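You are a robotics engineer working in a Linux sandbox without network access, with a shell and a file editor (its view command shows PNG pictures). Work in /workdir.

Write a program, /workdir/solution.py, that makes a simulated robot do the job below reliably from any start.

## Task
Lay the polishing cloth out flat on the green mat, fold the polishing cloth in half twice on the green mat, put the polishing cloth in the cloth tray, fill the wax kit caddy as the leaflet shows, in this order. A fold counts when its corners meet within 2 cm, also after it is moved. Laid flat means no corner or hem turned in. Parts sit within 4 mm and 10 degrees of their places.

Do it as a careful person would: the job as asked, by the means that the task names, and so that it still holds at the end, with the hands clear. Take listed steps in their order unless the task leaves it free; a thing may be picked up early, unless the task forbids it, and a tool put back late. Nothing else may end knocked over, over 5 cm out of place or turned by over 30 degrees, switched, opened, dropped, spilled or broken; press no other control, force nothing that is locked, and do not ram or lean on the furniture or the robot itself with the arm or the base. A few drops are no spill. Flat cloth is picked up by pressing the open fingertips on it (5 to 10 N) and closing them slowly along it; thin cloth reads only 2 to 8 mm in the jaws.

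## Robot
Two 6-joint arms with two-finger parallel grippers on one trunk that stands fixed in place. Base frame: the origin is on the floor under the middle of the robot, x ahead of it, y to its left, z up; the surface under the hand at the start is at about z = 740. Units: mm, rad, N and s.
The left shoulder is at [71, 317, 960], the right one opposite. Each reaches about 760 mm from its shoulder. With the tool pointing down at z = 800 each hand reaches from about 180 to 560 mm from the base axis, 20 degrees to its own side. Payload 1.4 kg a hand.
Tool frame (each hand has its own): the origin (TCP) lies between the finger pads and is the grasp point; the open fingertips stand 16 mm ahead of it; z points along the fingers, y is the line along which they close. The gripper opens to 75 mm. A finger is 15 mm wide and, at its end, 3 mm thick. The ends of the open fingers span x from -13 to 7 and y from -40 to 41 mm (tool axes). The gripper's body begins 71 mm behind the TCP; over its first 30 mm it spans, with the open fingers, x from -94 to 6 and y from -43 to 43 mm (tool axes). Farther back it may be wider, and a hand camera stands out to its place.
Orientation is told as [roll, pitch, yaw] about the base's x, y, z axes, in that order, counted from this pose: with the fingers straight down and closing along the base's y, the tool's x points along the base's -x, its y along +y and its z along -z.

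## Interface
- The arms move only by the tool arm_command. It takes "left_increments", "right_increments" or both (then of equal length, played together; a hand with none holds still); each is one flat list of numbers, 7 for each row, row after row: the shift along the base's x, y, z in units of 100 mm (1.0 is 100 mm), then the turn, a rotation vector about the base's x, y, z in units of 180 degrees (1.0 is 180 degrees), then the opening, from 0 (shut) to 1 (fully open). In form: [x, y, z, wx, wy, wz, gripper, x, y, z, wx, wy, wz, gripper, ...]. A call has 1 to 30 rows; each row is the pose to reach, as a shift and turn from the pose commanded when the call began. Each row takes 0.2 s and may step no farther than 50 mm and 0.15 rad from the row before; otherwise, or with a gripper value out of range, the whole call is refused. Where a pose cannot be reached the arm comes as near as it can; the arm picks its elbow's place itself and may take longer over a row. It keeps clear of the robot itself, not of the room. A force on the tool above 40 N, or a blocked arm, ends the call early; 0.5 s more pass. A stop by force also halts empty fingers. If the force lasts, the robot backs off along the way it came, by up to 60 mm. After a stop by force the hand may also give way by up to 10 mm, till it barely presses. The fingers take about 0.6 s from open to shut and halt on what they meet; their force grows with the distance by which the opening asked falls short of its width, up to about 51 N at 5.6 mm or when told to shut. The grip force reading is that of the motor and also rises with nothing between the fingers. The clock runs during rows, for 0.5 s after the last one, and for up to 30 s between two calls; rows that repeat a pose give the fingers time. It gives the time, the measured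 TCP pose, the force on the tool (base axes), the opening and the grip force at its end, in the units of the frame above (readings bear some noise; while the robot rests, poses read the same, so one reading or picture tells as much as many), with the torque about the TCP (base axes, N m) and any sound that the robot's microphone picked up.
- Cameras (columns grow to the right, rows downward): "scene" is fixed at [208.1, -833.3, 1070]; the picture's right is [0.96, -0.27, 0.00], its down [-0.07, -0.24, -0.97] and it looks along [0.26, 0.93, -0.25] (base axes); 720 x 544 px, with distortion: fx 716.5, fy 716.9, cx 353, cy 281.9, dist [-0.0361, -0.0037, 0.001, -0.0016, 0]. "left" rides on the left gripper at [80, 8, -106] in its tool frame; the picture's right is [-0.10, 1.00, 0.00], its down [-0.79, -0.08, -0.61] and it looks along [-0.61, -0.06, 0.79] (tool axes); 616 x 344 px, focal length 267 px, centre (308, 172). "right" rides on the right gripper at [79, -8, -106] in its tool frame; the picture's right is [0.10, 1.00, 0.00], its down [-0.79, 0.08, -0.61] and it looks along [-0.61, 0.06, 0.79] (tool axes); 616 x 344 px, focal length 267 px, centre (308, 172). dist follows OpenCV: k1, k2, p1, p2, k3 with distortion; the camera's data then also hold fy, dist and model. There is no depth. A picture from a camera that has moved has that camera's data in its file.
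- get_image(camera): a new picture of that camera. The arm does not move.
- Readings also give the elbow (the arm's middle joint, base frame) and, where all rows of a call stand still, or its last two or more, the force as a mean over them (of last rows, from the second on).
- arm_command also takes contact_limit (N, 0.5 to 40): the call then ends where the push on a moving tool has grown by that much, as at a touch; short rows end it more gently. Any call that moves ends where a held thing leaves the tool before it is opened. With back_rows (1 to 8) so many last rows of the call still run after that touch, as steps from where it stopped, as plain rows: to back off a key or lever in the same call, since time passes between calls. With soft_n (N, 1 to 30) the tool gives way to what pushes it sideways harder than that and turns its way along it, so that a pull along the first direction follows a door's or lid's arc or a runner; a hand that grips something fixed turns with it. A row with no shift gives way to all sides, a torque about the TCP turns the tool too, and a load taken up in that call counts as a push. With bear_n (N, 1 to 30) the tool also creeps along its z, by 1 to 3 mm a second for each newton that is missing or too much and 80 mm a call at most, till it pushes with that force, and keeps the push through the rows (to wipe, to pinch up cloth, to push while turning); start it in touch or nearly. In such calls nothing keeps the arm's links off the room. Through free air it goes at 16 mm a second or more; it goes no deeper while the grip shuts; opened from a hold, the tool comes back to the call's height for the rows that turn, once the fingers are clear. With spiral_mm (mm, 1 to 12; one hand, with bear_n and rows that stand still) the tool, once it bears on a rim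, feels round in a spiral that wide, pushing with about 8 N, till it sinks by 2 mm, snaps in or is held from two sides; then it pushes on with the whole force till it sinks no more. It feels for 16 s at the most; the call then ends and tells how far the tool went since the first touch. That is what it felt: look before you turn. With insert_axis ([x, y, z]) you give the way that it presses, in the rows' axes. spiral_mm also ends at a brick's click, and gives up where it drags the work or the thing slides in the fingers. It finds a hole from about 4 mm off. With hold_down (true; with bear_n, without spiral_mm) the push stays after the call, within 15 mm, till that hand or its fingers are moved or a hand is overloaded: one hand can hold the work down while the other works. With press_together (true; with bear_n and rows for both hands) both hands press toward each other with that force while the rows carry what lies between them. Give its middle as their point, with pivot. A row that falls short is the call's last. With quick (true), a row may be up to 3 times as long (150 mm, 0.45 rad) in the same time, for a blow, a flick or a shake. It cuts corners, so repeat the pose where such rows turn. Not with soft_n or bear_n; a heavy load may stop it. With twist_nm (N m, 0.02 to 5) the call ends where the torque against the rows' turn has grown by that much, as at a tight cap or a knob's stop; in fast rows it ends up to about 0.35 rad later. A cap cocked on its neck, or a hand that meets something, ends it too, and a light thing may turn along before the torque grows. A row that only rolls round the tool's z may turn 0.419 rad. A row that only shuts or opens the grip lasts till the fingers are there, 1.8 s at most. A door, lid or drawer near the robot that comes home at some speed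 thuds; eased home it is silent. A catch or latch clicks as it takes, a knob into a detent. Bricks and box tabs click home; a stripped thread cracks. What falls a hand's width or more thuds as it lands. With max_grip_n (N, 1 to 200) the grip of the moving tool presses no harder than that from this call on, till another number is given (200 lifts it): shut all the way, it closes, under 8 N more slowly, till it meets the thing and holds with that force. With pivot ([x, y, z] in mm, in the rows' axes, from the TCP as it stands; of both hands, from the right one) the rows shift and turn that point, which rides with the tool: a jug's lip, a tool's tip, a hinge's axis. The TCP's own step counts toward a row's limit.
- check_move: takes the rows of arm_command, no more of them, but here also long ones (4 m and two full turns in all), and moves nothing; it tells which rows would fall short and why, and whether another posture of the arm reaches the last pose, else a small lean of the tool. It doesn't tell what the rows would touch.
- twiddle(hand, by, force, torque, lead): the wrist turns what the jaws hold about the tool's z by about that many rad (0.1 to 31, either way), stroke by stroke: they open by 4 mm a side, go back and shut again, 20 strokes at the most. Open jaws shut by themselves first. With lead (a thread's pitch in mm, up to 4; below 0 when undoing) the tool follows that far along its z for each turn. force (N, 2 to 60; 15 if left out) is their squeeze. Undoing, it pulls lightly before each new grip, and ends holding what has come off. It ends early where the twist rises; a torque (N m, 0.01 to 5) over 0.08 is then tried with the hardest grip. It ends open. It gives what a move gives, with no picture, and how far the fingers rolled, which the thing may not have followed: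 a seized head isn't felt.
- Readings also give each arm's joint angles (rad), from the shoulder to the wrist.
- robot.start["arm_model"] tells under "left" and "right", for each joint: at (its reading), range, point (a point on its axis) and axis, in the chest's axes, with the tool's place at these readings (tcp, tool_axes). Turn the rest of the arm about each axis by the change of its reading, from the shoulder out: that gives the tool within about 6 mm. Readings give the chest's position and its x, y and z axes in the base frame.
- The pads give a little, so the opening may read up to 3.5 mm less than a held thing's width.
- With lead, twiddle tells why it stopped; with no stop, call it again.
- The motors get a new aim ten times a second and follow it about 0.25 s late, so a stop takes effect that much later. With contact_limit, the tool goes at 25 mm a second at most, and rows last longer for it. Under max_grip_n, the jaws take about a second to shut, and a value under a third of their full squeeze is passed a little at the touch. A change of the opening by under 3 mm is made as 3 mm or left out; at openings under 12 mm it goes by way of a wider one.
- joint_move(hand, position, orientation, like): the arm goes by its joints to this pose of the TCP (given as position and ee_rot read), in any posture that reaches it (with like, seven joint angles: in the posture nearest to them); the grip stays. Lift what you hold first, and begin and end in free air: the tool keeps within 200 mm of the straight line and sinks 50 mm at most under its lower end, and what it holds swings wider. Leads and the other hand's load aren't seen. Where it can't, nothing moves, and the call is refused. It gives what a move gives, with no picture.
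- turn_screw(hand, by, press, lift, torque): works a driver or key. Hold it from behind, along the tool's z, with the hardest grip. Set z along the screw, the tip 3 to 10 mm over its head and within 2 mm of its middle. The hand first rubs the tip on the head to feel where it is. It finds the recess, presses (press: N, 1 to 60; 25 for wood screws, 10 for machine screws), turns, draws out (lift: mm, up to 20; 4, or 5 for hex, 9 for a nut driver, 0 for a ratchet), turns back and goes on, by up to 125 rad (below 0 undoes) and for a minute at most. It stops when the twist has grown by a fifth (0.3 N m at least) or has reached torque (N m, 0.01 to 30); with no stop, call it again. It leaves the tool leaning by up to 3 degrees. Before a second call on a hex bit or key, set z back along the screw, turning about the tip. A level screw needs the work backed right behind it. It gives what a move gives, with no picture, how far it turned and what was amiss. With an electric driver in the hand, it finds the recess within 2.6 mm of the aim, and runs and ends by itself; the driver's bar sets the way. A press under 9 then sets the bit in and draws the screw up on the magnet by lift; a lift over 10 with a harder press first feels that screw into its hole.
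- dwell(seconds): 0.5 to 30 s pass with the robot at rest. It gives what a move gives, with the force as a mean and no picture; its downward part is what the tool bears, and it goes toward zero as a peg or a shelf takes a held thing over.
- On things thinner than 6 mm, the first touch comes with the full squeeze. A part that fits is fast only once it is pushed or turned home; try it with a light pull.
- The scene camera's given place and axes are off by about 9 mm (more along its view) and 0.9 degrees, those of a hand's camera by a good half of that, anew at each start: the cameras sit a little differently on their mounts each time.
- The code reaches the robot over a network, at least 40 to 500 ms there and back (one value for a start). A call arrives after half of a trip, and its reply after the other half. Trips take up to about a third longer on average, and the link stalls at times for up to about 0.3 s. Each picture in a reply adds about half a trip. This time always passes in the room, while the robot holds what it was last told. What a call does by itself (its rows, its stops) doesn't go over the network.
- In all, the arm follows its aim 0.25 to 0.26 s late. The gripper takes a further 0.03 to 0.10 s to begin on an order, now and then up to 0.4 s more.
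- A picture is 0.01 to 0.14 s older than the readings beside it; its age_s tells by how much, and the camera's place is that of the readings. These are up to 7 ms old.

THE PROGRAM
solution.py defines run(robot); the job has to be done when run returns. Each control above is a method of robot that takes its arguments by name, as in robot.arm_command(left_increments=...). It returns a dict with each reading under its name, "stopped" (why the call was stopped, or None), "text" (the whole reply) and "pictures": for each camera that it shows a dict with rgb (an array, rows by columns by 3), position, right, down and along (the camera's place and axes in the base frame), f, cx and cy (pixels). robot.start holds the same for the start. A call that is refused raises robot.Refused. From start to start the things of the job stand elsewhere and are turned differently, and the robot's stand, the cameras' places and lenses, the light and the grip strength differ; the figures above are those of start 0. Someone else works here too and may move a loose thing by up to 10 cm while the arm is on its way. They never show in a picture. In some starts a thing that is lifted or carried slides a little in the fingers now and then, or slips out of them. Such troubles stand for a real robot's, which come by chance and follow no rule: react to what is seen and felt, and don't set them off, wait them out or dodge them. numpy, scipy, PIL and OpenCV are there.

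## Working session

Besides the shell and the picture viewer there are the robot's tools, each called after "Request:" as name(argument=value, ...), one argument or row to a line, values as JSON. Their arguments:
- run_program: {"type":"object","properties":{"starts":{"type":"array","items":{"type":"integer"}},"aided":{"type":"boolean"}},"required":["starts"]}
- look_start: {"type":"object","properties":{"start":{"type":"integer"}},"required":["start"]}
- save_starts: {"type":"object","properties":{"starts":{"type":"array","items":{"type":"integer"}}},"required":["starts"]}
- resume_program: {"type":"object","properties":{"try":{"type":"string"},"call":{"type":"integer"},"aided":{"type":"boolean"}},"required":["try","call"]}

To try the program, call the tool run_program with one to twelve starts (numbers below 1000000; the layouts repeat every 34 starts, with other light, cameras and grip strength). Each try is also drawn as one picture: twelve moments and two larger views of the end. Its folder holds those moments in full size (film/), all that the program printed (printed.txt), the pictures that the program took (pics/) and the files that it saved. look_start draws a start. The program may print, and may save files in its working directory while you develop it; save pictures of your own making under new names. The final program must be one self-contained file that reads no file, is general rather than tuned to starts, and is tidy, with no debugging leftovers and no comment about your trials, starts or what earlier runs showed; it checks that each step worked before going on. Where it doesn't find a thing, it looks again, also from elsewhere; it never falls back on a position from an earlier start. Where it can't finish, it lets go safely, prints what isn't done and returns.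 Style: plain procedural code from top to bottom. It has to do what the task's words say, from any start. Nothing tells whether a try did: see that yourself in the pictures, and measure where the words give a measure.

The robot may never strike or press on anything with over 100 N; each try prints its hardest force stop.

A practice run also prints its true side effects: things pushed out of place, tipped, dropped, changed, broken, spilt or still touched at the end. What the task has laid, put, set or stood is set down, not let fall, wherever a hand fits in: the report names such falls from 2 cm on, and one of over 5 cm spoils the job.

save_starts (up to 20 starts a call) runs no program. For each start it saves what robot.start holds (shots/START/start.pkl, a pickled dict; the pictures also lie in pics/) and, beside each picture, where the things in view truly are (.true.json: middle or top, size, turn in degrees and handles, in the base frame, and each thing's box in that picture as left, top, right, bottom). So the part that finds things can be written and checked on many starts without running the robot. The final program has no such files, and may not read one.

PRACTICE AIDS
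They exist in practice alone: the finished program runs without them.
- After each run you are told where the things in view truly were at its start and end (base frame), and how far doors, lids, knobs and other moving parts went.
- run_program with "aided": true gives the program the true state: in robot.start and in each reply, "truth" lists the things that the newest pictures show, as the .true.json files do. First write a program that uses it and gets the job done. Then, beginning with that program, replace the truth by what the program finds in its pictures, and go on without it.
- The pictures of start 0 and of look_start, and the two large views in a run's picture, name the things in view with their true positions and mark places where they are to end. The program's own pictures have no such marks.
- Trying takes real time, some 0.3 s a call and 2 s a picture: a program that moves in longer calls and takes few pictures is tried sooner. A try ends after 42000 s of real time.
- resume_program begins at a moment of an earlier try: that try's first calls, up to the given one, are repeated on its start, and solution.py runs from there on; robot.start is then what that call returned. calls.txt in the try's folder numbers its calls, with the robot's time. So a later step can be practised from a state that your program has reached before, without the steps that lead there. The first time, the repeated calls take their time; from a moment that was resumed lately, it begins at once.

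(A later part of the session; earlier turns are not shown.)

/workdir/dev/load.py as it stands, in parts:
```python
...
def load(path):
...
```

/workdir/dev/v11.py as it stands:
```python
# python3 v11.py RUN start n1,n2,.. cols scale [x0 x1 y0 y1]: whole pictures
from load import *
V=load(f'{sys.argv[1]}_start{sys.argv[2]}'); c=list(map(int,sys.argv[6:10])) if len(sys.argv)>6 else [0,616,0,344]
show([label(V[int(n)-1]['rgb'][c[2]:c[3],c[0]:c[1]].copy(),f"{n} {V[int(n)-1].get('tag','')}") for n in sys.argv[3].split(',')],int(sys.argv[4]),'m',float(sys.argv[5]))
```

View /workdir/view/m.png

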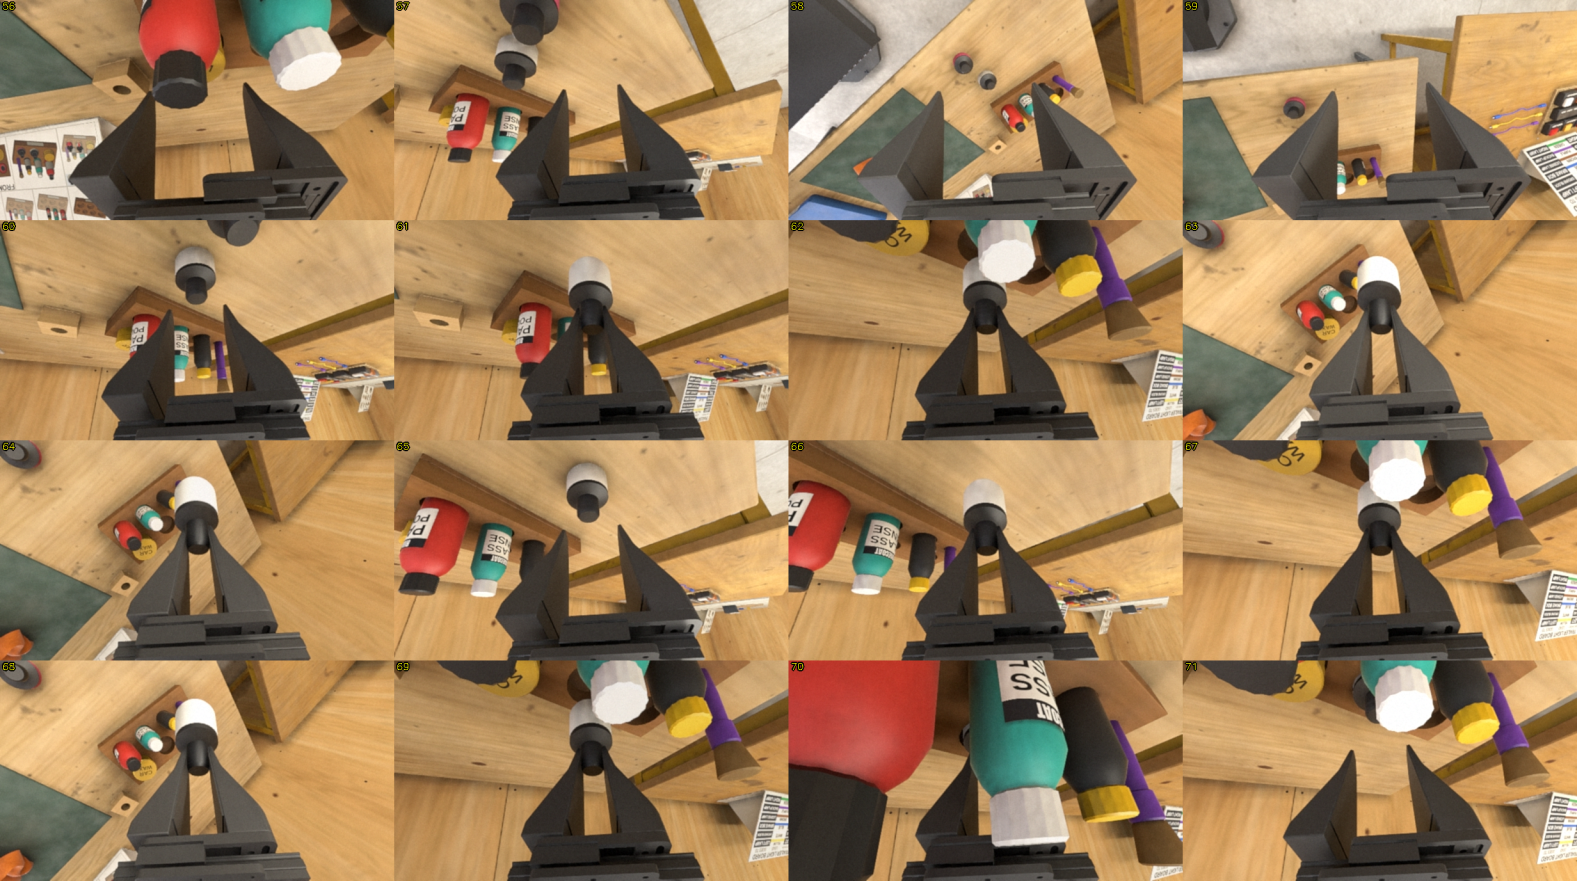

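```bash
cd /workdir/dev; awk '$1>=416 && $1<=441' ../runs/035_start71/log.txt | cut -c1-170 | head -40; echo; awk '$1>=502' ../runs/035_start71/log.txt | grep -v "caddy " | cut -c1-170 | head -50;  python3 v11.py 035 71 72,73,74,75,76,77,78,79,80,81,82,83 4 0.64
```

```text
 416.4  1300   left 4 rows to [377.1 524.  848.1] off [-0.2 -0.8 -4.4] F [-0.1, 0.4, -3.3] w 17.8  
 416.4  1303   picture 61 left MB 282
 416.4  1303 HELD buffing pad match 0.84 foot shift [-2.1 -0.9  0.5] along 0.5 turn [ 0.6 -2.1 -0.3]
 416.4  1303 TAKEN buffing pad True
 422.0  1320   left 15 rows to [559.2 588.7 856.1] off [ 2.6 -0.1  4.5] F [1.4, 1.1, 0.3] w 17.8  
 422.0  1323   picture 62 left MB 282
 422.0  1323 HELD buffing pad match 0.78 foot shift [-2.2 -1.5  5.7] along -4.0 turn [ 1.1 -6.1 -0.6]
 422.0  1323 HELD buffing pad match 0.74 foot shift [-2.  -0.9  1.1] along -0.0 turn [ 0.6 -2.4 -0.3]
 427.0  1339   left 14 rows to [ 436.1  574.7 1071.5] off [ 0.8  0.2 -2.5] F [8.7, 3.6, 5.0] w 17.5  
 427.0  1342   picture 63 left MB 282
 427.0  1342 HELD buffing pad match 0.85 foot shift [-0.7  0.4  2.4] along -1.8 turn [-0.4 -2.   0.2]
 427.0  1342     caddy points 65 of 66 rms 0.29 surprise 1.3 shift [-0.6  0.6  0.1] turn [ 0.1 -0.1  0.1]
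 427.0  1342     caddy points 65 of 65 rms 0.29 surprise 1.2 shift [-0.4  0.5  0.1] turn [ 0.1 -0.   0.1]
 427.0  1342     caddy share 0.88
 427.0  1346   picture 64 left MB 282
 427.0  1347 HELD buffing pad match 0.84 foot shift [-2.4 -0.5  3.6] along -2.0 turn [ 0.3 -3.2 -0.1]
 432.5  1360   left 12 rows to [369.8 620.4 844.1] off [ 1.1 -1.8 -4.6] F [2.7, 3.7, 0.1] w 17.5  
 435.5  1371   left 7 rows to [369.8 620.4 792.1] off [-1.7 -0.6  1.6] F [-1.2, -0.9, 1.9] w 17.5  
 438.8  1381   left 9 rows to [368.  619.7 793.3] off [ 0.2 -0.8  0.1] F [2.9, 2.4, 0.9] w 42.7  
 440.8  1386   left 5 rows to [369.8 620.4 844.1] off [ 1.6 -0.9 -2.3] F [1.6, 1.6, -2.3] w 42.7  
 440.8  1387 GRIP buffing pad cost 3.8 ('tilt', 28, 'clear', 36)

 502.3  1580   left 4 rows to [300.1 508.6 845.7] off [ 1.4  0.3 -0.7] F [0.9, 0.0, -3.2] w 17.1  
 502.3  1582   picture 73 left MB 282
 502.3  1582 HELD waxing pad match 0.89 foot shift [-0.4 -0.2 -4.8] along 3.4 turn [ 0.6 -0.9 -0.7]
 502.3  1582 TAKEN waxing pad True
 507.9  1593   left 17 rows to [566.7 657.9 854.2] off [0.6 3.1 4.4] F [3.7, 2.4, 1.5] w 16.8  
 507.9  1595   picture 74 left MB 282
 507.9  1596 HELD waxing pad match 0.76 foot shift [ 1.4 -2.6 -1.8] along 0.1 turn [ 0.8  1.1 -0.9]
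 513.1  1605   left 15 rows to [ 453.4  589.9 1093.6] off [ 0.6  2.5 -4.8] F [8.7, 4.7, 4.5] w 16.8  
 513.1  1607   picture 75 left MB 282
 513.1  1607 HELD waxing pad match 0.91 foot shift [ 1.5 -0.7 -2.9] along 0.8 turn [-0.   1.6  0.1]
 518.7  1617   left 16 rows to [566.8 657.9 854.2] off [ 0.2 -2.4  2.4] F [0.3, 0.5, 1.4] w 16.8  
 518.7  1619   picture 76 left MB 282
 518.7  1619 HELD waxing pad match 0.82 foot shift [ 1.2 -2.4 -1.3] along -0.0 turn [ 0.7  2.3 -0.8]
 521.7  1624   left 5 rows to [568.2 652.7 831.2] off [0.3 0.9 5.2] F [0.1, 1.0, 2.0] w 16.8  
 521.7  1624 SINK waxing pad foot [5.5 1.4] z 785.9 lean [  2.8 -10.6]
 526.5  1636   left 19 rows to [558.5 651.7 797.4] off [ 8.6  6.3 17.4] F [0.5, -0.1, 1.2] w 16.8  
 526.5  1636 SINK waxing pad foot [ 0.4 -0.1] z 762.6 lean [  2.8 -10.6]
 528.6  1641   left 4 rows to [566.3 657.5 811.9] off [1.7 2.7 5.9] F [2.8, 0.3, -0.1] w 16.8  
 528.6  1641 SINK waxing pad foot [ 2.9 -1. ] z 765.6 lean [  2.8 -10.6]
 528.6  1643   picture 77 left MB 282
 528.6  1643 HELD waxing pad match -0.05 foot shift [ 0.6 -0.5 -0.5] along -0.1 turn [-0.  -0.3  0. ]
 528.6  1643 HELD waxing pad match 0.04 foot shift [ 3.4 -0.7 -4.4] along 0.3 turn [ 0.1  2.2 -0.1]
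 528.6  1643 LOW waxing pad [1.3 2.8] 765.6058428129151
 531.5  1648   left 4 rows to [566.8 657.9 854.2] off [-3.4  2.1 -9.6] F [-5.4, -4.5, -1.9] w 16.8  
 532.7  1650   left 1 rows to [566.8 657.9 854.2] off [-1.8  0.8 -8.8] F [-0.8, 0.1, -1.9] w 16.8  
 532.7  1652   picture 78 left MB 282
 532.7  1652 HELD waxing pad match 0.53 foot shift [ 1.5 -1.7 -1.6] along -0.1 turn [ 0.3  1.3 -0.4]
 532.7  1652 HELD waxing pad match 0.54 foot shift [ 5.4 -0.7 -8.1] along 1.2 turn [ 0.1  4.5 -0.1]
 535.8  1657   left 5 rows to [575.1 666.9 831.9] off [2.7 0.2 4.2] F [-12.8, -8.9, -1.1] w 16.8  
 535.8  1657 SINK waxing pad foot [-2.9 -1.1] z 784.6 lean [5.5 9.5]
 540.6  1669   left 19 rows to [563.6 655.8 797.9] off [12.7 13.5 31.2] F [4.9, 4.1, 4.9] w 16.8  
 540.6  1669 SINK waxing pad foot [ 9.1 -3.9] z 777.0 lean [5.5 9.5]
 542.7  1675   left 5 rows to [572.3 662.1 854.2] off [ -2.1  -0.2 -12.5] F [-2.3, -1.4, -2.5] w 16.8  
 544.1  1678   left 1 rows to [566.8 657.9 854.2] off [-1.4  0.8 -8.2] F [7.4, 5.4, -2.4] w 16.8  
 544.1  1680   picture 79 left MB 282
 544.1  1680 HELD waxing pad match 0.53 foot shift [ 2.7 -2.3 -3.3] along 0.1 turn [ 1.1  5.  -1.2]
 544.1  1680 HELD waxing pad match 0.45 foot shift [ 6.1 -0.7 -8.9] along 1.3 turn [ 0.1  8.2 -0.1]
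 547.2  1685   left 5 rows to [565.1 649.7 832.1] off [0.5 1.9 4.3] F [-4.1, -1.8, 1.0] w 16.8  
 547.2  1685 SINK waxing pad foot [4.9 2.7] z 785.0 lean [ 7.8 -7.8]
 552.0  1699   left 19 rows to [552.4 647.  797.6] off [14.1 11.5 22.2] F [5.1, 3.6, 2.9] w 16.8  
 552.0  1699 SINK waxing pad foot [ 7.5 -5. ] z 768.1 lean [ 7.8 -7.8]
 554.1  1704   left 5 rows to [561.2 653.6 854.2] off [-1.6  0.4 -9.2] F [0.3, -0.8, -2.6] w 16.8  
 555.5  1707   left 1 rows to [566.8 657.9 854.2] off [ 3.   3.4 11. ] F [-7.0, -4.1, -0.1] w 16.8  
 555.5  1709   picture 80 left MB 282
 555.5  1709 HELD waxing pad match 0.82 foot shift [ 2.4 -1.1 -4.2] along 1.0 turn [-0.   6.8  0.1]
 558.5  1714   left 5 rows to [566.3 658.  829.8] off [ 1.6 -2.2  2.7] F [1.3, -0.3, 1.6] w 16.8  
 558.5  1714 SINK waxing pad foot [-2.8 -6.4] z 781.0 lean [-5.3  1.4]
 563.3  1728   left 19 rows to [558.5 653.  799.1] off [ 8.4  5.8 16.9] F [-3.8, -1.8, 1.3] w 16.8  
 563.3  1728 SINK waxing pad foot [ 1.  -0.4] z 763.9 lean [-5.3  1.4]
 565.2  1733   left 4 rows to [566.2 658.8 813.6] off [2.7 1.5 6.4] F [-2.7, -1.6, 0.0] w 16.8  
```

View /workdir/view/m.png

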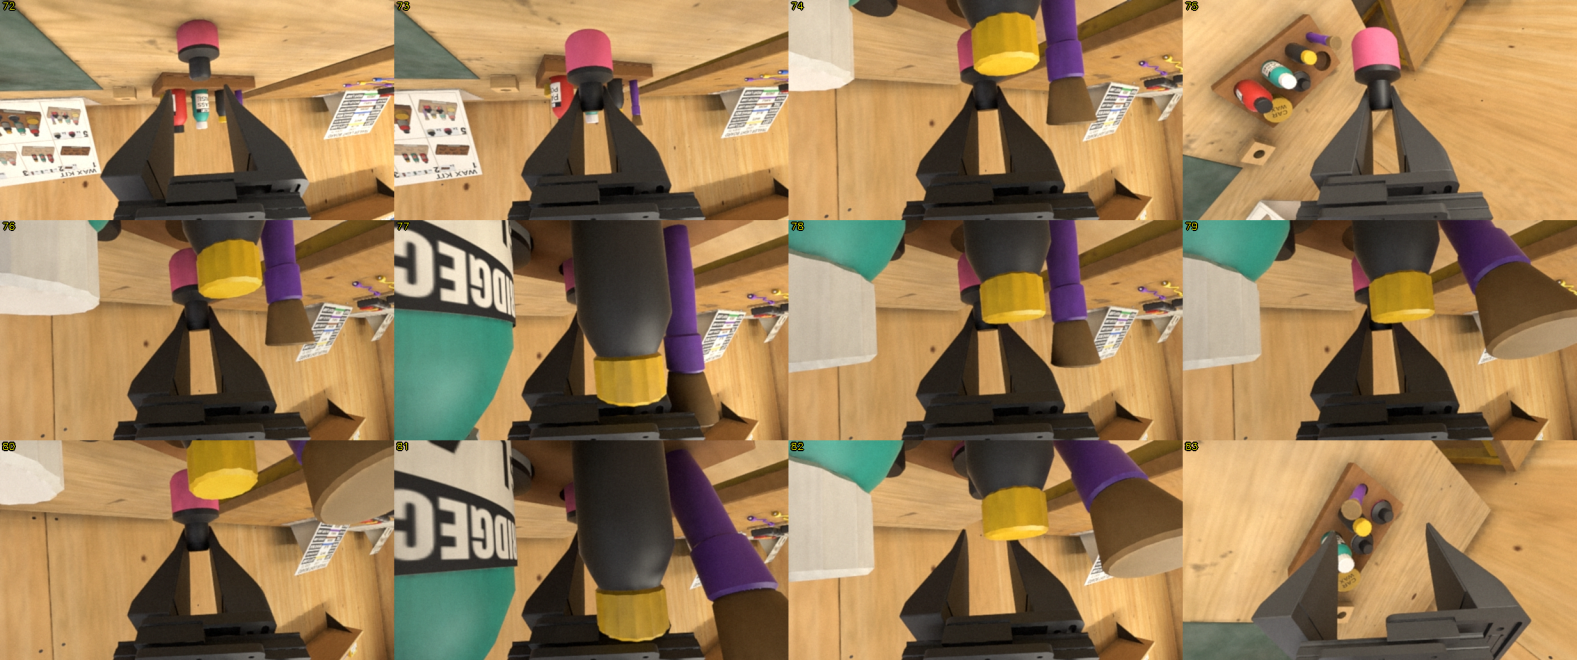

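```bash
cd /workdir; python3 - <<'EOF'
import json,glob
f=glob.glob('shots/3/**/*.true.json',recursive=True)+glob.glob('pics/**/*.true.json',recursive=True)
print(f[:3])
for p in f[:3]:
    d=json.load(open(p))
    L=d if isinstance(d,list) else d.get('things',d)
    for t in L:
        if 'brush' in t['name'] or 'caddy' in t['name']: print(t)
    
EOF
cat dev/t27.py; cat dev/fake.py | head -70; cat src/p3_sight.py
```

```text
['shots/3/pics/000_scene.true.json', 'shots/3/pics/000_right.true.json', 'shots/3/pics/000_left.true.json']
{'name': 'wax kit caddy', 'centre': [543.0, 599.0, 755.0], 'size': [230.0, 132.0, 30.0], 'yaw': 85.0, 'tilt': 0, 'foot_top_z': [740.0, 770.0], 'box': [13, 349, 243, 503]}
{'name': 'detailing brush', 'centre': [611.0, 412.0, 806.0], 'size': [26.0, 26.0, 125.0], 'yaw': -85.0, 'tilt': 0, 'foot_top_z': [744.0, 869.0], 'box': [191, 253, 213, 332]}
{'name': 'wax kit caddy', 'centre': [543.0, 599.0, 755.0], 'size': [230.0, 132.0, 30.0], 'yaw': 85.0, 'tilt': 0, 'foot_top_z': [740.0, 770.0], 'box': [533, 239, 616, 320]}
{'name': 'detailing brush', 'centre': [611.0, 412.0, 806.0], 'size': [26.0, 26.0, 125.0], 'yaw': -85.0, 'tilt': 0, 'foot_top_z': [744.0, 869.0], 'box': [490, 302, 521, 344]}
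{'name': 'wax kit caddy', 'centre': [543.0, 599.0, 755.0], 'size': [230.0, 132.0, 30.0], 'yaw': 85.0, 'tilt': 0, 'foot_top_z': [740.0, 770.0], 'box': [296, 234, 396, 289]}
{'name': 'detailing brush', 'centre': [611.0, 412.0, 806.0], 'size': [26.0, 26.0, 125.0], 'yaw': -85.0, 'tilt': 0, 'foot_top_z': [744.0, 869.0], 'box': [259, 287, 270, 300]}
# planner dry run for the caddy in all layouts
from fake import *
import sys
out=[]
S.log=lambda *w: out.append(w)
for lay in [int(a) for a in sys.argv[1:]]:
    load('006_start3'); fake_world.__globals__['true_room']=lambda:None
    fake_world(lay); state['seated']=[]; true_room(); L=LAYOUTS[lay]
    state['fixtures'].pop('leaflet')
    place_target('caddy',(*L['wax kit caddy'],L['caddy yaw']*DEG),(1,1,.01)); note_caddy()
    line=[]; t=time.time()
    for name in KIT:
        out.clear(); g=best_grip(name)
        if g is None: line.append(name[:3]+' NONE %d'%length(state['parts'][name]['foot'][:2]-(60,300)))
        else:
            pos,axes=g; p=state['parts'][name]; foot,axis=(p['foot']-pos)@axes,UP@axes
            a=travel('left',motor_angles('left',pos-HOVER*axes[:,2],axes),46); slide('left',pos,axes); slide('left',pos+LIFT*UP,axes,grip=0)
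            c,ax,low=best_seat(name,foot,axis); os.environ['W']=str(KIT[name]['grip'][1])
            b=travel('left',motor_angles('left',at_height(hole_of(name),802)-ax@foot,ax),0.,(name,),30,held_points(name,foot,axis))
            q=motor_angles('left',at_height(hole_of(name),low)-ax@foot,ax); gap=clearance('left',q,loose_opening(name),(name,))
            lean=best_lean(name,ax,foot,axis,[]); lean2=best_lean(name,ax,foot,axis,[lean]); o0=out[0]; ok=sink_part(name,ax,foot,lean,low); zz=foot_place(foot)[2]
            if name=='waxing pad': slide('left',goal_pose('left')[0]+50*UP); stand_aside(name,foot,axis)
            else: release_part(name,at_height(hole_of(name),802)-ax@foot,ax)
            line.append(f"{name[:3]} {out[0][2][5:]} t{out[0][3][1]} g{out[0][3][3]}/{gap:.0f}"+f' L{length(lean)/DEG:.0f},{length(lean2)/DEG:.0f} z{zz:.0f}'+(f' DROP{low-748:.0f}' if low>748 else '')+('' if a else ' NOROUTE1')+('' if b else ' NOROUTE2'))
        state['seated'].append(name); note_caddy()
    print(lay,' | '.join(line),'%.0fs'%(time.time()-t),flush=True)
# a kinematic stand-in for the robot: checks rows and lets plans be tried without the simulator
from load import *
class Refused(Exception): pass
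class Fake:
    Refused=Refused
    def __init__(s,start):
        s.start=start; s.t=0; s.pose={h:chain(h,state['aim'][h])[2:] for h in HANDS}; s.w={h:75. for h in HANDS}; s.calls=0
    def reading(s):
        r={'stopped':None,'text':'','time_s':s.t}
        for h in HANDS:
            q=solve_chain(h,*s.pose[h]); sg=1 if h=='left' else -1
            assert not np.isnan(q).any()
            q=q-FRICTION_LAG*state['sense'][h]-yielding(h,state['goal'][h],state['push'][h])
            r[h+'_joint angles']=[-sg*q[0],q[1],0,q[2],q[3],sg*q[4]+np.pi/2,sg*q[5]]; r[h+'_grip_width']=max(s.w[h],float(os.environ.get('W',5))); r[h+'_force']=[0,0,0]
        return r
    def arm_command(s,**k):
        for h in HANDS:
            if h+'_increments' in k:
                rows=np.reshape(k[h+'_increments'],(-1,7)); assert len(rows)<=30
                p0,R0=s.pose[h]; p,R=p0,R0
                for r in rows:
                    p2=p0+r[:3]*100; R2=spun(r[3:6]*np.pi)@R0
                    if length(p2-p)>50 or length(turn_between(R,R2))>0.15: raise Refused('step')
                    p,R=p2,R2
                s.pose[h]=(p,R); s.w[h]=rows[-1,6]*75; n=len(rows)
        s.t+=0.2*n+0.8; s.calls+=1
        return s.reading()
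    def dwell(s,seconds): return s.reading()
    def get_image(s,camera): return {'pictures':{},'truth':[]}
def fake_world(lay,base='006_start3'):
    V=load(base)
    start=pickle.load(open(f'/workdir/shots/{lay}/start.pkl','rb'))
    start['truth']=[{'name':k,'centre':v} for k,v in LAYOUTS[lay].items() if k!='caddy yaw']
    state['holding']={}; state['load']={}; state['hints']={}; state['pictures']=[]; state['push']={h:np.zeros(3) for h in HANDS}; state['layout']=lay
    errors_of('mat')[:]=[*(np.array(LAYOUTS[lay]['cloth tray'])+(0,355)),0]
    for h,sg in (('left',1),('right',-1)):
        state['goal'][h]=state['aim'][h]=np.array([sg*0.75,-0.15,1.65,1.35,0,0]); state['sense'][h]=np.zeros(6)
    state['robot']=Fake(start); state['reading']=state['robot'].reading(); state['parts']={}; state['fixtures']={}
    true_room(); state['floor']=870
    def look(hand):
        v={"hand":hand,"rgb":V[0]['rgb'],"q":read_angles(hand),"sense":read_sense(hand),"opening":jaw_width(hand),"other":read_angles(OTHER[hand]),"f":V[0]['f'],"centre":V[0]['centre'],'number':0}
        place_view(v); state['pictures'].append(v); return v
    S.look=look; S.register_on_mat=lambda *a:True
# ---------------------------------------------------------------- cameras and calibration

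def project(view, points):
    local = (points - view["place"]) @ view["axes"]
    return local[..., :2] / np.maximum(local[..., 2:], 1e-3) * view["f"] + view["centre"]


def rays(view, pixels):
    flat = (np.asarray(pixels, float) - view["centre"]) / view["f"]
    return at_height(flat, 1.0) @ view["axes"].T


def on_plane(view, pixels, z):
    ray = rays(view, pixels)
    return view["place"] + ray * ((z - view["place"][2]) / np.minimum(ray[..., 2], -1e-3))[..., None]


def sample(image, pixels):
    """Colours or values of a picture at any array of pixels."""
    flat = np.asarray(pixels, np.float32).reshape(-1, 2)
    padded = np.resize(flat, (len(flat) // 1000 + 1, 1000, 2))
    values = cv2.remap(image, padded, None, cv2.INTER_LINEAR, borderMode=cv2.BORDER_REPLICATE)
    return values.reshape((-1,) + image.shape[2:])[:len(flat)].reshape(pixels.shape[:-1] + image.shape[2:])


def free_pixels(hand, opening):
    """The part of a hand's picture that its own gripper does not hide."""
    f, centre, size = state["lens"][hand]
    place, axes = camera_pose(hand, np.zeros(3), np.eye(3))
    view = {"place": place, "axes": axes, "f": f, "centre": centre}
    points = hand_points(opening)
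    points = points[points[:, 0] < 10]
    mask = np.ones(size[::-1], np.uint8)
    finger = points[:, 2] > -70
    for part in (finger & (np.arange(len(points)) // 2 % 2 == 0), finger & (np.arange(len(points)) // 2 % 2 == 1), ~finger):
        cv2.fillConvexPoly(mask, cv2.convexHull(project(view, points[part]).round().astype(np.int32)), 0)
    rail = project(view, np.array([[8, -60, -62], [8, 60, -62], [8, 60, -100], [8, -60, -100.0]]))
    cv2.fillConvexPoly(mask, rail.round().astype(np.int32), 0)
    return cv2.erode(mask, np.ones((7, 7), np.uint8))


def sees(view, points):
    """Whether points fall on the free part of a picture."""
    pixels = project(view, points)
    inside = np.all((pixels > 2) & (pixels < np.array(view["free"].shape[::-1]) - 3), -1)
    return inside & (sample(view["free"], np.clip(pixels, -9, 9999)) > 0)


def behind_arm(place, points, hand, q):
    """Whether an arm hides points from a place."""
    centres, radii = padded_balls(hand, q)
    away = length(centres - place)
    return np.any(unit(points - place) @ unit(centres - place).T > np.sqrt(np.maximum(1 - (0.85 * radii / away) ** 2, 0)), -1)


def look(hand):
    """A new picture with the best known pose of its camera."""
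    picture = state["robot"].get_image(camera=hand)["pictures"][hand]
    place, turned = state["mount"][hand]
    axes = given_axes(picture) @ turned.T
    q = solve_chain(hand, picture["position"] - axes @ place, axes)
    view = {"hand": hand, "rgb": picture["rgb"], "q": read_angles(hand) if np.isnan(q).any() else q,
            "sense": read_sense(hand), "opening": jaw_width(hand), "other": read_angles(OTHER[hand]), "f": picture["f"],
            "centre": np.array([picture["cx"], picture["cy"]])}
    place_view(view)
    for old in state["pictures"]:  #DEV
        if "rgb" in old and sys.getrefcount(old) <= 3:  #DEV
            for key in ("shares", "soft", "free", "rgb"):  #DEV
                old.pop(key, 0)  #DEV
    state["pictures"].append(view)  #DEV
    view["number"], view["time"] = len(state["pictures"]), state["reading"]["time_s"]  #DEV
    view["sum"] = int(picture["rgb"].sum())  #DEV
    log("  picture", view["number"], hand, "MB", resource.getrusage(0).ru_maxrss // 1000)  #DEV
    return view


def place_view(view):
    view["place"], view["axes"] = camera_pose(view["hand"], *true_pose(view["hand"], view["q"], view["sense"]))
    view["free"] = free_pixels(view["hand"], view["opening"])
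    size = view["free"].shape[::-1]
    hidden = behind_arm(view["place"], view["place"] + rays(view, table_grid((2, 2), size, 4)), OTHER[view["hand"]], view["other"])
    view["free"] &= cv2.resize(np.uint8(~hidden), size, interpolation=cv2.INTER_NEAREST)
    view["soft"] = cv2.GaussianBlur(view["rgb"].astype(np.float32), (0, 0), 0.8) + 4


def camera_slopes(view, target):
    """How the camera shifts and turns, relative to the target, with each number of the estimate."""
    hand = view["hand"]
    places, axes, _, tool = chain(hand, view["q"] + joint_error(hand, view["q"]))
    torque = gravity_torque(hand, view["q"])
    joints = np.vstack([np.cross(axes, view["place"] - places).T, axes.T])
    own = np.zeros((6, 30))
    own[:, OFFSET], own[:, SAG], own[:, PLAY] = joints, joints * torque, joints * np.tanh(torque / 0.05)
    own[:3, SHIFT], own[:3, CAMERA_SHIFT], own[3:, CAMERA_TURN] = np.eye(3), tool, tool
    own[:, LEAN] = np.vstack([np.cross(np.eye(3), view["place"] - SHOULDER[hand]).T, np.eye(3)])
    slopes = np.zeros((6, len(state["estimate"])))
    slopes[:, SLOTS[hand]] = own
    swing = np.cross(UP, view["place"] - at_height(errors_of(target), 0))
    slopes[:, SLOTS[target]] = -np.array([[1, 0, 0, 0, 0, 0], [0, 1, 0, 0, 0, 0], [*swing, *UP]]).T
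    return slopes


def learn(slopes, miss, noise):
    """Kalman update of the estimate."""
    gain = state["doubt"] @ slopes.T @ np.linalg.inv(slopes @ state["doubt"] @ slopes.T + noise)
    state["estimate"] = state["estimate"] + gain @ miss
    state["doubt"] = state["doubt"] - gain @ slopes @ state["doubt"]


def register(view, target, misfit, gates):
    """Fit a picture's camera to the edges of the mat or the caddy, and learn from the correction.

    misfit(view) gives each edge point's distance, in pixels, from the target's nearest edge.
    """
    slopes = camera_slopes(view, target)
    jitter = np.diag(np.r_[np.full(3, 0.7), np.full(3, 0.15 * DEG)] ** 2)
    root = np.linalg.cholesky(slopes @ state["doubt"] @ slopes.T + jitter)

    def moved(numbers):
        change = root @ numbers
        return dict(view, place=view["place"] + change[:3], axes=spun(change[3:]) @ view["axes"])

    numbers = np.zeros(6)
    for gate in gates:
        near = np.abs(misfit(moved(numbers))) < gate
        if near.sum() < 40:
            return False
        weight = min(1.0, np.sqrt(60 / near.sum())) / max(0.4, gate / 8)

        def residuals(numbers):
            miss = np.clip(misfit(moved(numbers))[near], -2 * gate, 2 * gate)
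            return np.r_[weight * miss / np.sqrt(1 + (3 * miss / gate) ** 2) ** 0.5, numbers]

        fit = least_squares(residuals, numbers, method="lm", max_nfev=80)
        numbers = fit.x
    log("   ", target, "points", near.sum(), "of", len(near), "rms %.2f" % np.std(misfit(moved(numbers))[near]), "surprise %.1f" % length(numbers), "shift", (root @ numbers)[:3], "turn", (root @ numbers)[3:] / DEG)  #DEV
    if length(numbers) > 9:
        return False
    seen = fit.jac[:-6] @ np.linalg.inv(root)
    basis, triangle = np.linalg.qr(seen)
    before = errors_of(target).copy()
    learn(triangle @ slopes, triangle @ root @ numbers - basis.T @ fit.fun[:-6], triangle @ jitter @ triangle.T + np.eye(6))
    fitted, after = moved(numbers), errors_of(target)
    swing = turn(2, after[2] - before[2])
    view["place"] = at_height(after, 0) + swing @ (fitted["place"] - at_height(before, 0))
    view["axes"] = swing @ fitted["axes"]
    return True


def place_target(target, pose, spread):
    """Start the estimate of the mat's or the caddy's place and turn afresh."""
    slot = SLOTS[target]
    state["estimate"][slot] = pose
    state["doubt"][slot, :] = state["doubt"][:, slot] = 0
    state["doubt"][slot, slot] = np.diag(np.square(spread))


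def to_local(target, points):
    x, y, yaw = errors_of(target)
    return (points[..., :2] - (x, y)) @ turn(2, yaw)[:2, :2]


def from_local(target, points):
    x, y, yaw = errors_of(target)
    return np.asarray(points, float) @ turn(2, yaw)[:2, :2].T + (x, y)


def learn_fingertips(hand, views):
    """Tie the camera to the fingers, whose outline is the same in all pictures of the open hand."""
    f, centre, _ = state["lens"][hand]
    images = [view["soft"] for view in views if view["hand"] == hand and view["opening"] > FULL_OPENING - 1]
    profile = FINGER_PROFILE[:4]
    outline = np.vstack([np.c_[np.full(4, 5.5), profile[:, 2], profile[:, 0]][::-1], [5.5, 0, TIP_AHEAD],
                         np.c_[profile[:, 1], np.zeros(4), profile[:, 0]]]) + (0, FULL_OPENING / 2, 0)
    outline = np.vstack([np.linspace(a, b, 5, endpoint=False) for a, b in zip(outline, outline[1:])])

    def expected(points, change=np.zeros(6)):
        kept = state["estimate"].copy()
        errors_of(hand)[CAMERA_SHIFT.start:] += change
        place, axes = camera_pose(hand, np.zeros(3), np.eye(3))
        state["estimate"] = kept
        return project({"place": place, "axes": axes, "f": f, "centre": centre}, points)

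    miss = []
    for side in (-1, 1):
        pixels = expected(outline * (1, side, 1))
        normals = unit(across(np.gradient(pixels, axis=0)))
        shift = np.zeros(2)
        for span, step in ((22, 1.0), (1.5, 0.25)):
            shifts = shift + table_grid((-span, -span), (span + step, span + step), step).reshape(-1, 2)
            spots = pixels + shifts[:, None]
            contrast = sum(np.sqrt(length(sample(image, spots + normals) - sample(image, spots - normals))) for image in images)
            shift = shifts[np.argmax(contrast.mean(1))]
        miss += list(shift)
    tips = np.array([[0, side * (FULL_OPENING / 2 + 2), 5.0] for side in (-1, 1)])
    slopes = np.zeros((4, len(state["estimate"])))
    slopes[:, SLOTS[hand]][:, CAMERA_SHIFT.start:] = np.array([(expected(tips, change) - expected(tips)).ravel() * 1e3 for change in np.eye(6) * 1e-3]).T
    log("  fingertips", hand, "miss", np.array(miss))  #DEV
    if abs(miss[0] - miss[2]) > 20 or abs(miss[1] - miss[3]) > 6:
        return False
    learn(slopes, np.array(miss), np.eye(4) * 0.7 ** 2)
    return True


def viewpoint(hand, points, wish, opening=0.0, ignore=(), steady=25.0):
    """A posture whose camera is near the wished place and shows the points."""
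    points = np.random.default_rng(0).permutation(points)[:64]
    tilt, side, spin, dx, dy, dz = combinations(np.array([-20, -8, 4, 16, 30, 45]) * DEG, np.arange(-30, 31, 15) * DEG,
                                                np.arange(-100, 101, 25) * DEG, [0, -45, -100, -170], [0, -50, 50], [0, -45, 45])
    outward = unit(at_height(wish - SHOULDER[hand], 0))
    places = wish + dx[:, None] * outward + dy[:, None] * np.cross(UP, outward) + dz[:, None] * UP
    axes = tool_turn(bearing(places - SHOULDER[hand]), tilt, side, spin)
    offset, camera_axes = camera_pose(hand, np.zeros(3), axes)
    f, centre, size = state["lens"][hand]
    room = np.minimum(cv2.distanceTransform(np.pad(free_pixels(hand, opening), 1), cv2.DIST_L2, 3), 12) / 12
    shown = np.zeros((len(places), len(points)), np.float32)
    for index, point in enumerate(points):
        local = np.einsum("ni,nij->nj", point - places, camera_axes)
        column, row = (np.clip(local[:, :2] / np.maximum(local[:, 2:], 1e-3) * f + centre, -1, size) + 1).astype(int).T
        shown[:, index] = room[row, column]
    if OTHER[hand] in state["holding"]:
        distinct, index = np.unique(places, axis=0, return_inverse=True)
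        shown *= ~np.array([behind_arm(place, points, OTHER[hand], state["goal"][OTHER[hand]]) for place in distinct])[index.ravel()]
    cost = 900 * (1 - shown.mean(1)) + length(places - wish)
    order = np.argsort(cost)[:3000]
    q = motor_angles(hand, (places - offset)[order], axes[order])
    cost = cost[order] + steady * np.abs(q - state["goal"][hand]).max(1)
    usable = np.nonzero(slack(q) > 0.01)[0]
    usable = usable[np.argsort(cost[usable])]
    for begin in range(0, len(usable), 60):
        batch = usable[begin:begin + 60]
        clear = (clearance(hand, q[batch], opening, tuple(ignore) + (() if OTHER[hand] in state["holding"] else ("arm",))) > 25) & (true_pose(hand, q[batch])[0][:, 2] > state.get("floor", 800))
        if clear.any():
            return q[batch[np.argmax(clear)]]
    return None


def look_from(hand, points, wish, opening=0.0):
    q = viewpoint(hand, points, np.asarray(wish, float), opening)
    if q is not None:
        travel(hand, q, opening)
    return look(hand)


# ---------------------------------------------------------------- the mat

def mat_mask(soft):
    red, green, blue = np.moveaxis(soft, -1, 0)
    return (green > red * 1.04) & (green > blue * 0.98) & (green > 35) & (green < 180) & (green < red * 1.7)


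def mat_points():
    corners = np.array([[1, 1], [0, 1], [-1, 1], [-1, 0], [-1, -1], [0, -1], [1, -1], [1, 0], [0, 0]])
    return at_height(from_local("mat", corners * MAT_HALF), MAT_Z)


def mat_edge_pixels(view):
    """Pixels where the mat borders on the wood, with the direction toward the wood."""
    mask = cv2.morphologyEx(mat_mask(view["soft"]).astype(np.uint8), cv2.MORPH_OPEN, np.ones((3, 3)))
    outlines = [c[:, 0] for c in cv2.findContours(mask, cv2.RETR_EXTERNAL, cv2.CHAIN_APPROX_NONE)[0] if cv2.contourArea(c) > 400]
    pixels = np.vstack(outlines + [np.zeros((1, 2), int)])[::2].astype(float)
    blurred = cv2.GaussianBlur(mask.astype(np.float32), (0, 0), 2.5)
    outward = -unit(sample(np.dstack([cv2.Sobel(blurred, cv2.CV_32F, 1, 0), cv2.Sobel(blurred, cv2.CV_32F, 0, 1)]), pixels))
    steps = np.arange(-3, 6.01, 0.25)
    profile = sample(view["soft"], pixels[:, None] + steps[:, None] * outward[:, None])
    red, green, blue = profile[:, -3:].mean(1).T
    wood = (red > green * 1.03) & (red < green * 1.42) & (green > blue * 1.15) & (red > profile[:, 0, 0] * 1.4)
    wood &= np.all((pixels > 6) & (pixels < np.array(mask.shape[::-1]) - 7), 1)
    rise = np.diff(profile[..., 0] + profile[..., 1], axis=1)
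    weight = np.maximum(rise - 0.5 * rise.max(1, keepdims=True), 0)
    return (pixels + (weight @ (steps[1:] - 0.125) / (weight.sum(1) + 1e-9))[:, None] * outward)[wood], outward[wood]


def register_on_mat(view, gates=(8, 3, 1.5)):
    pixels, outward = mat_edge_pixels(view)
    flat = at_height((pixels - view["centre"]) / view["f"], 1.0)
    corners = mat_points()[[0, 2, 4, 6, 0]]
    middle = mat_points()[8]

    def misfit(view):
        starts, ends = corners[:-1].copy(), corners[1:].copy()
        facing = np.sum((view["place"] - starts) * ((starts + ends) / 2 - middle), 1) > 0
        starts[facing, 2] = ends[facing, 2] = TABLE_Z
        lines = np.cross(starts - view["place"], ends - view["place"]) @ view["axes"]
        lines /= length(lines[:, :2])[:, None]
        distance = flat @ lines.T * view["f"] + 1000 * (outward @ lines[:, :2].T < 0.9)
        return distance[np.arange(len(flat)), np.argmin(np.abs(distance), 1)]

    return register(view, "mat", misfit, gates)


def table_grid(low, high, cell):
    x, y = np.meshgrid(np.arange(low[0], high[0], cell), np.arange(low[1], high[1], cell))
    return np.stack([x, y], -1)


def locate_mat(views):
    """Best place and turn of the mat's rectangle over the green that the pictures show, and its share seen."""
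    cell = 8.0
    grid = table_grid((-100, -1000), (1100, 1000), cell)
    votes = np.zeros(grid.shape[:2], np.float32)
    for view in views:
        points = at_height(grid, MAT_Z)
        colours = sample(view["soft"], np.clip(project(view, points), -9, 9999))
        wood = (colours[..., 0] > colours[..., 1] * 1.03) & (colours[..., 0] < colours[..., 1] * 1.42) & (colours[..., 1] > colours[..., 2] * 1.15)
        votes += sees(view, points) * (mat_mask(colours) * 1.0 - wood + 0.7 * cloth_mask(colours))
    votes = np.clip(votes, -1, 1)
    best = (-np.inf, None)
    for yaw in np.arange(-45, 45, 3) * DEG:
        local = table_grid((-280, -280), (281, 281), cell) @ turn(2, yaw)[:2, :2]
        kernel = np.all(np.abs(local) < MAT_HALF, -1).astype(np.float32)
        score = cv2.filter2D(votes, -1, kernel / kernel.sum(), borderType=cv2.BORDER_CONSTANT)
        best = max(best, (float(score.max()), (*grid.reshape(-1, 2)[score.argmax()], yaw)))
    return np.array(best[1]), best[0]


def cloth_mask(soft):
    red, green, blue = np.moveaxis(soft, -1, 0)
    return (red > green * 1.42) & (green > blue * 0.95) & (red > 60) & (red < green * 3.2)


def calibrate():
    """Find the mat and learn the errors of both arms from pictures of it. Gives the later ones of them."""
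    state["floor"] = 930.0
    views = [look(hand) for hand in HANDS]
    for hand, x, y in (("right", 420, -150), ("left", 420, 150), ("right", 420, -500), ("left", 420, 500)):
        pose, share = locate_mat(views)
        log("mat", pose[:2], pose[2] / DEG, "share %.2f" % share)  #DEV
        if share > 0.6:
            break
        spot = np.array([x, y, MAT_Z])
        views.append(look_from(hand, spot + 150 * np.array([[1, 1, 0], [1, -1, 0], [-1, 1, 0], [-1, -1, 0]]), spot + (-170, 0, 420), FULL_OPENING))
    else:
        pose, share = locate_mat(views)
        if share < 0.4:
            raise GiveUp("the green mat was not found")
    place_target("mat", pose, (25, 25, 4 * DEG))
    sharp = []
    for hand in sorted(HANDS, key=lambda name: length(SHOULDER[name][:2] - pose[:2])):
        sign = 1 if hand == "left" else -1
        if arms_gap(hand, state["goal"][hand], state["goal"][OTHER[hand]]) < 400:
            park(OTHER[hand])
        fitted, tips = 0, False
        for number, offset in enumerate(((-230, 60, 400), (-60, 200, 360), (-120, -120, 330), (-200, 160, 300), (-40, 40, 420),
                                         (-150, 250, 420), (-250, -60, 330), (-100, 100, 300))):
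            views.append(look_from(hand, mat_points(), mat_points()[8] + np.array(offset) * (1, sign, 1), FULL_OPENING))
            fitted += register_on_mat(views[-1], (8, 3, 1.5) if fitted > 1 else (50, 25, 10, 4, 1.5))
            tips = tips or (number >= 3 and learn_fingertips(hand, views))
            if fitted >= 4 and tips:
                sharp += views[-3:]
                break
        else:
            raise GiveUp("the %s camera could not be calibrated on the mat" % hand)
    log("mat", errors_of("mat")[:2], errors_of("mat")[2] / DEG)  #DEV
    return sharp
```

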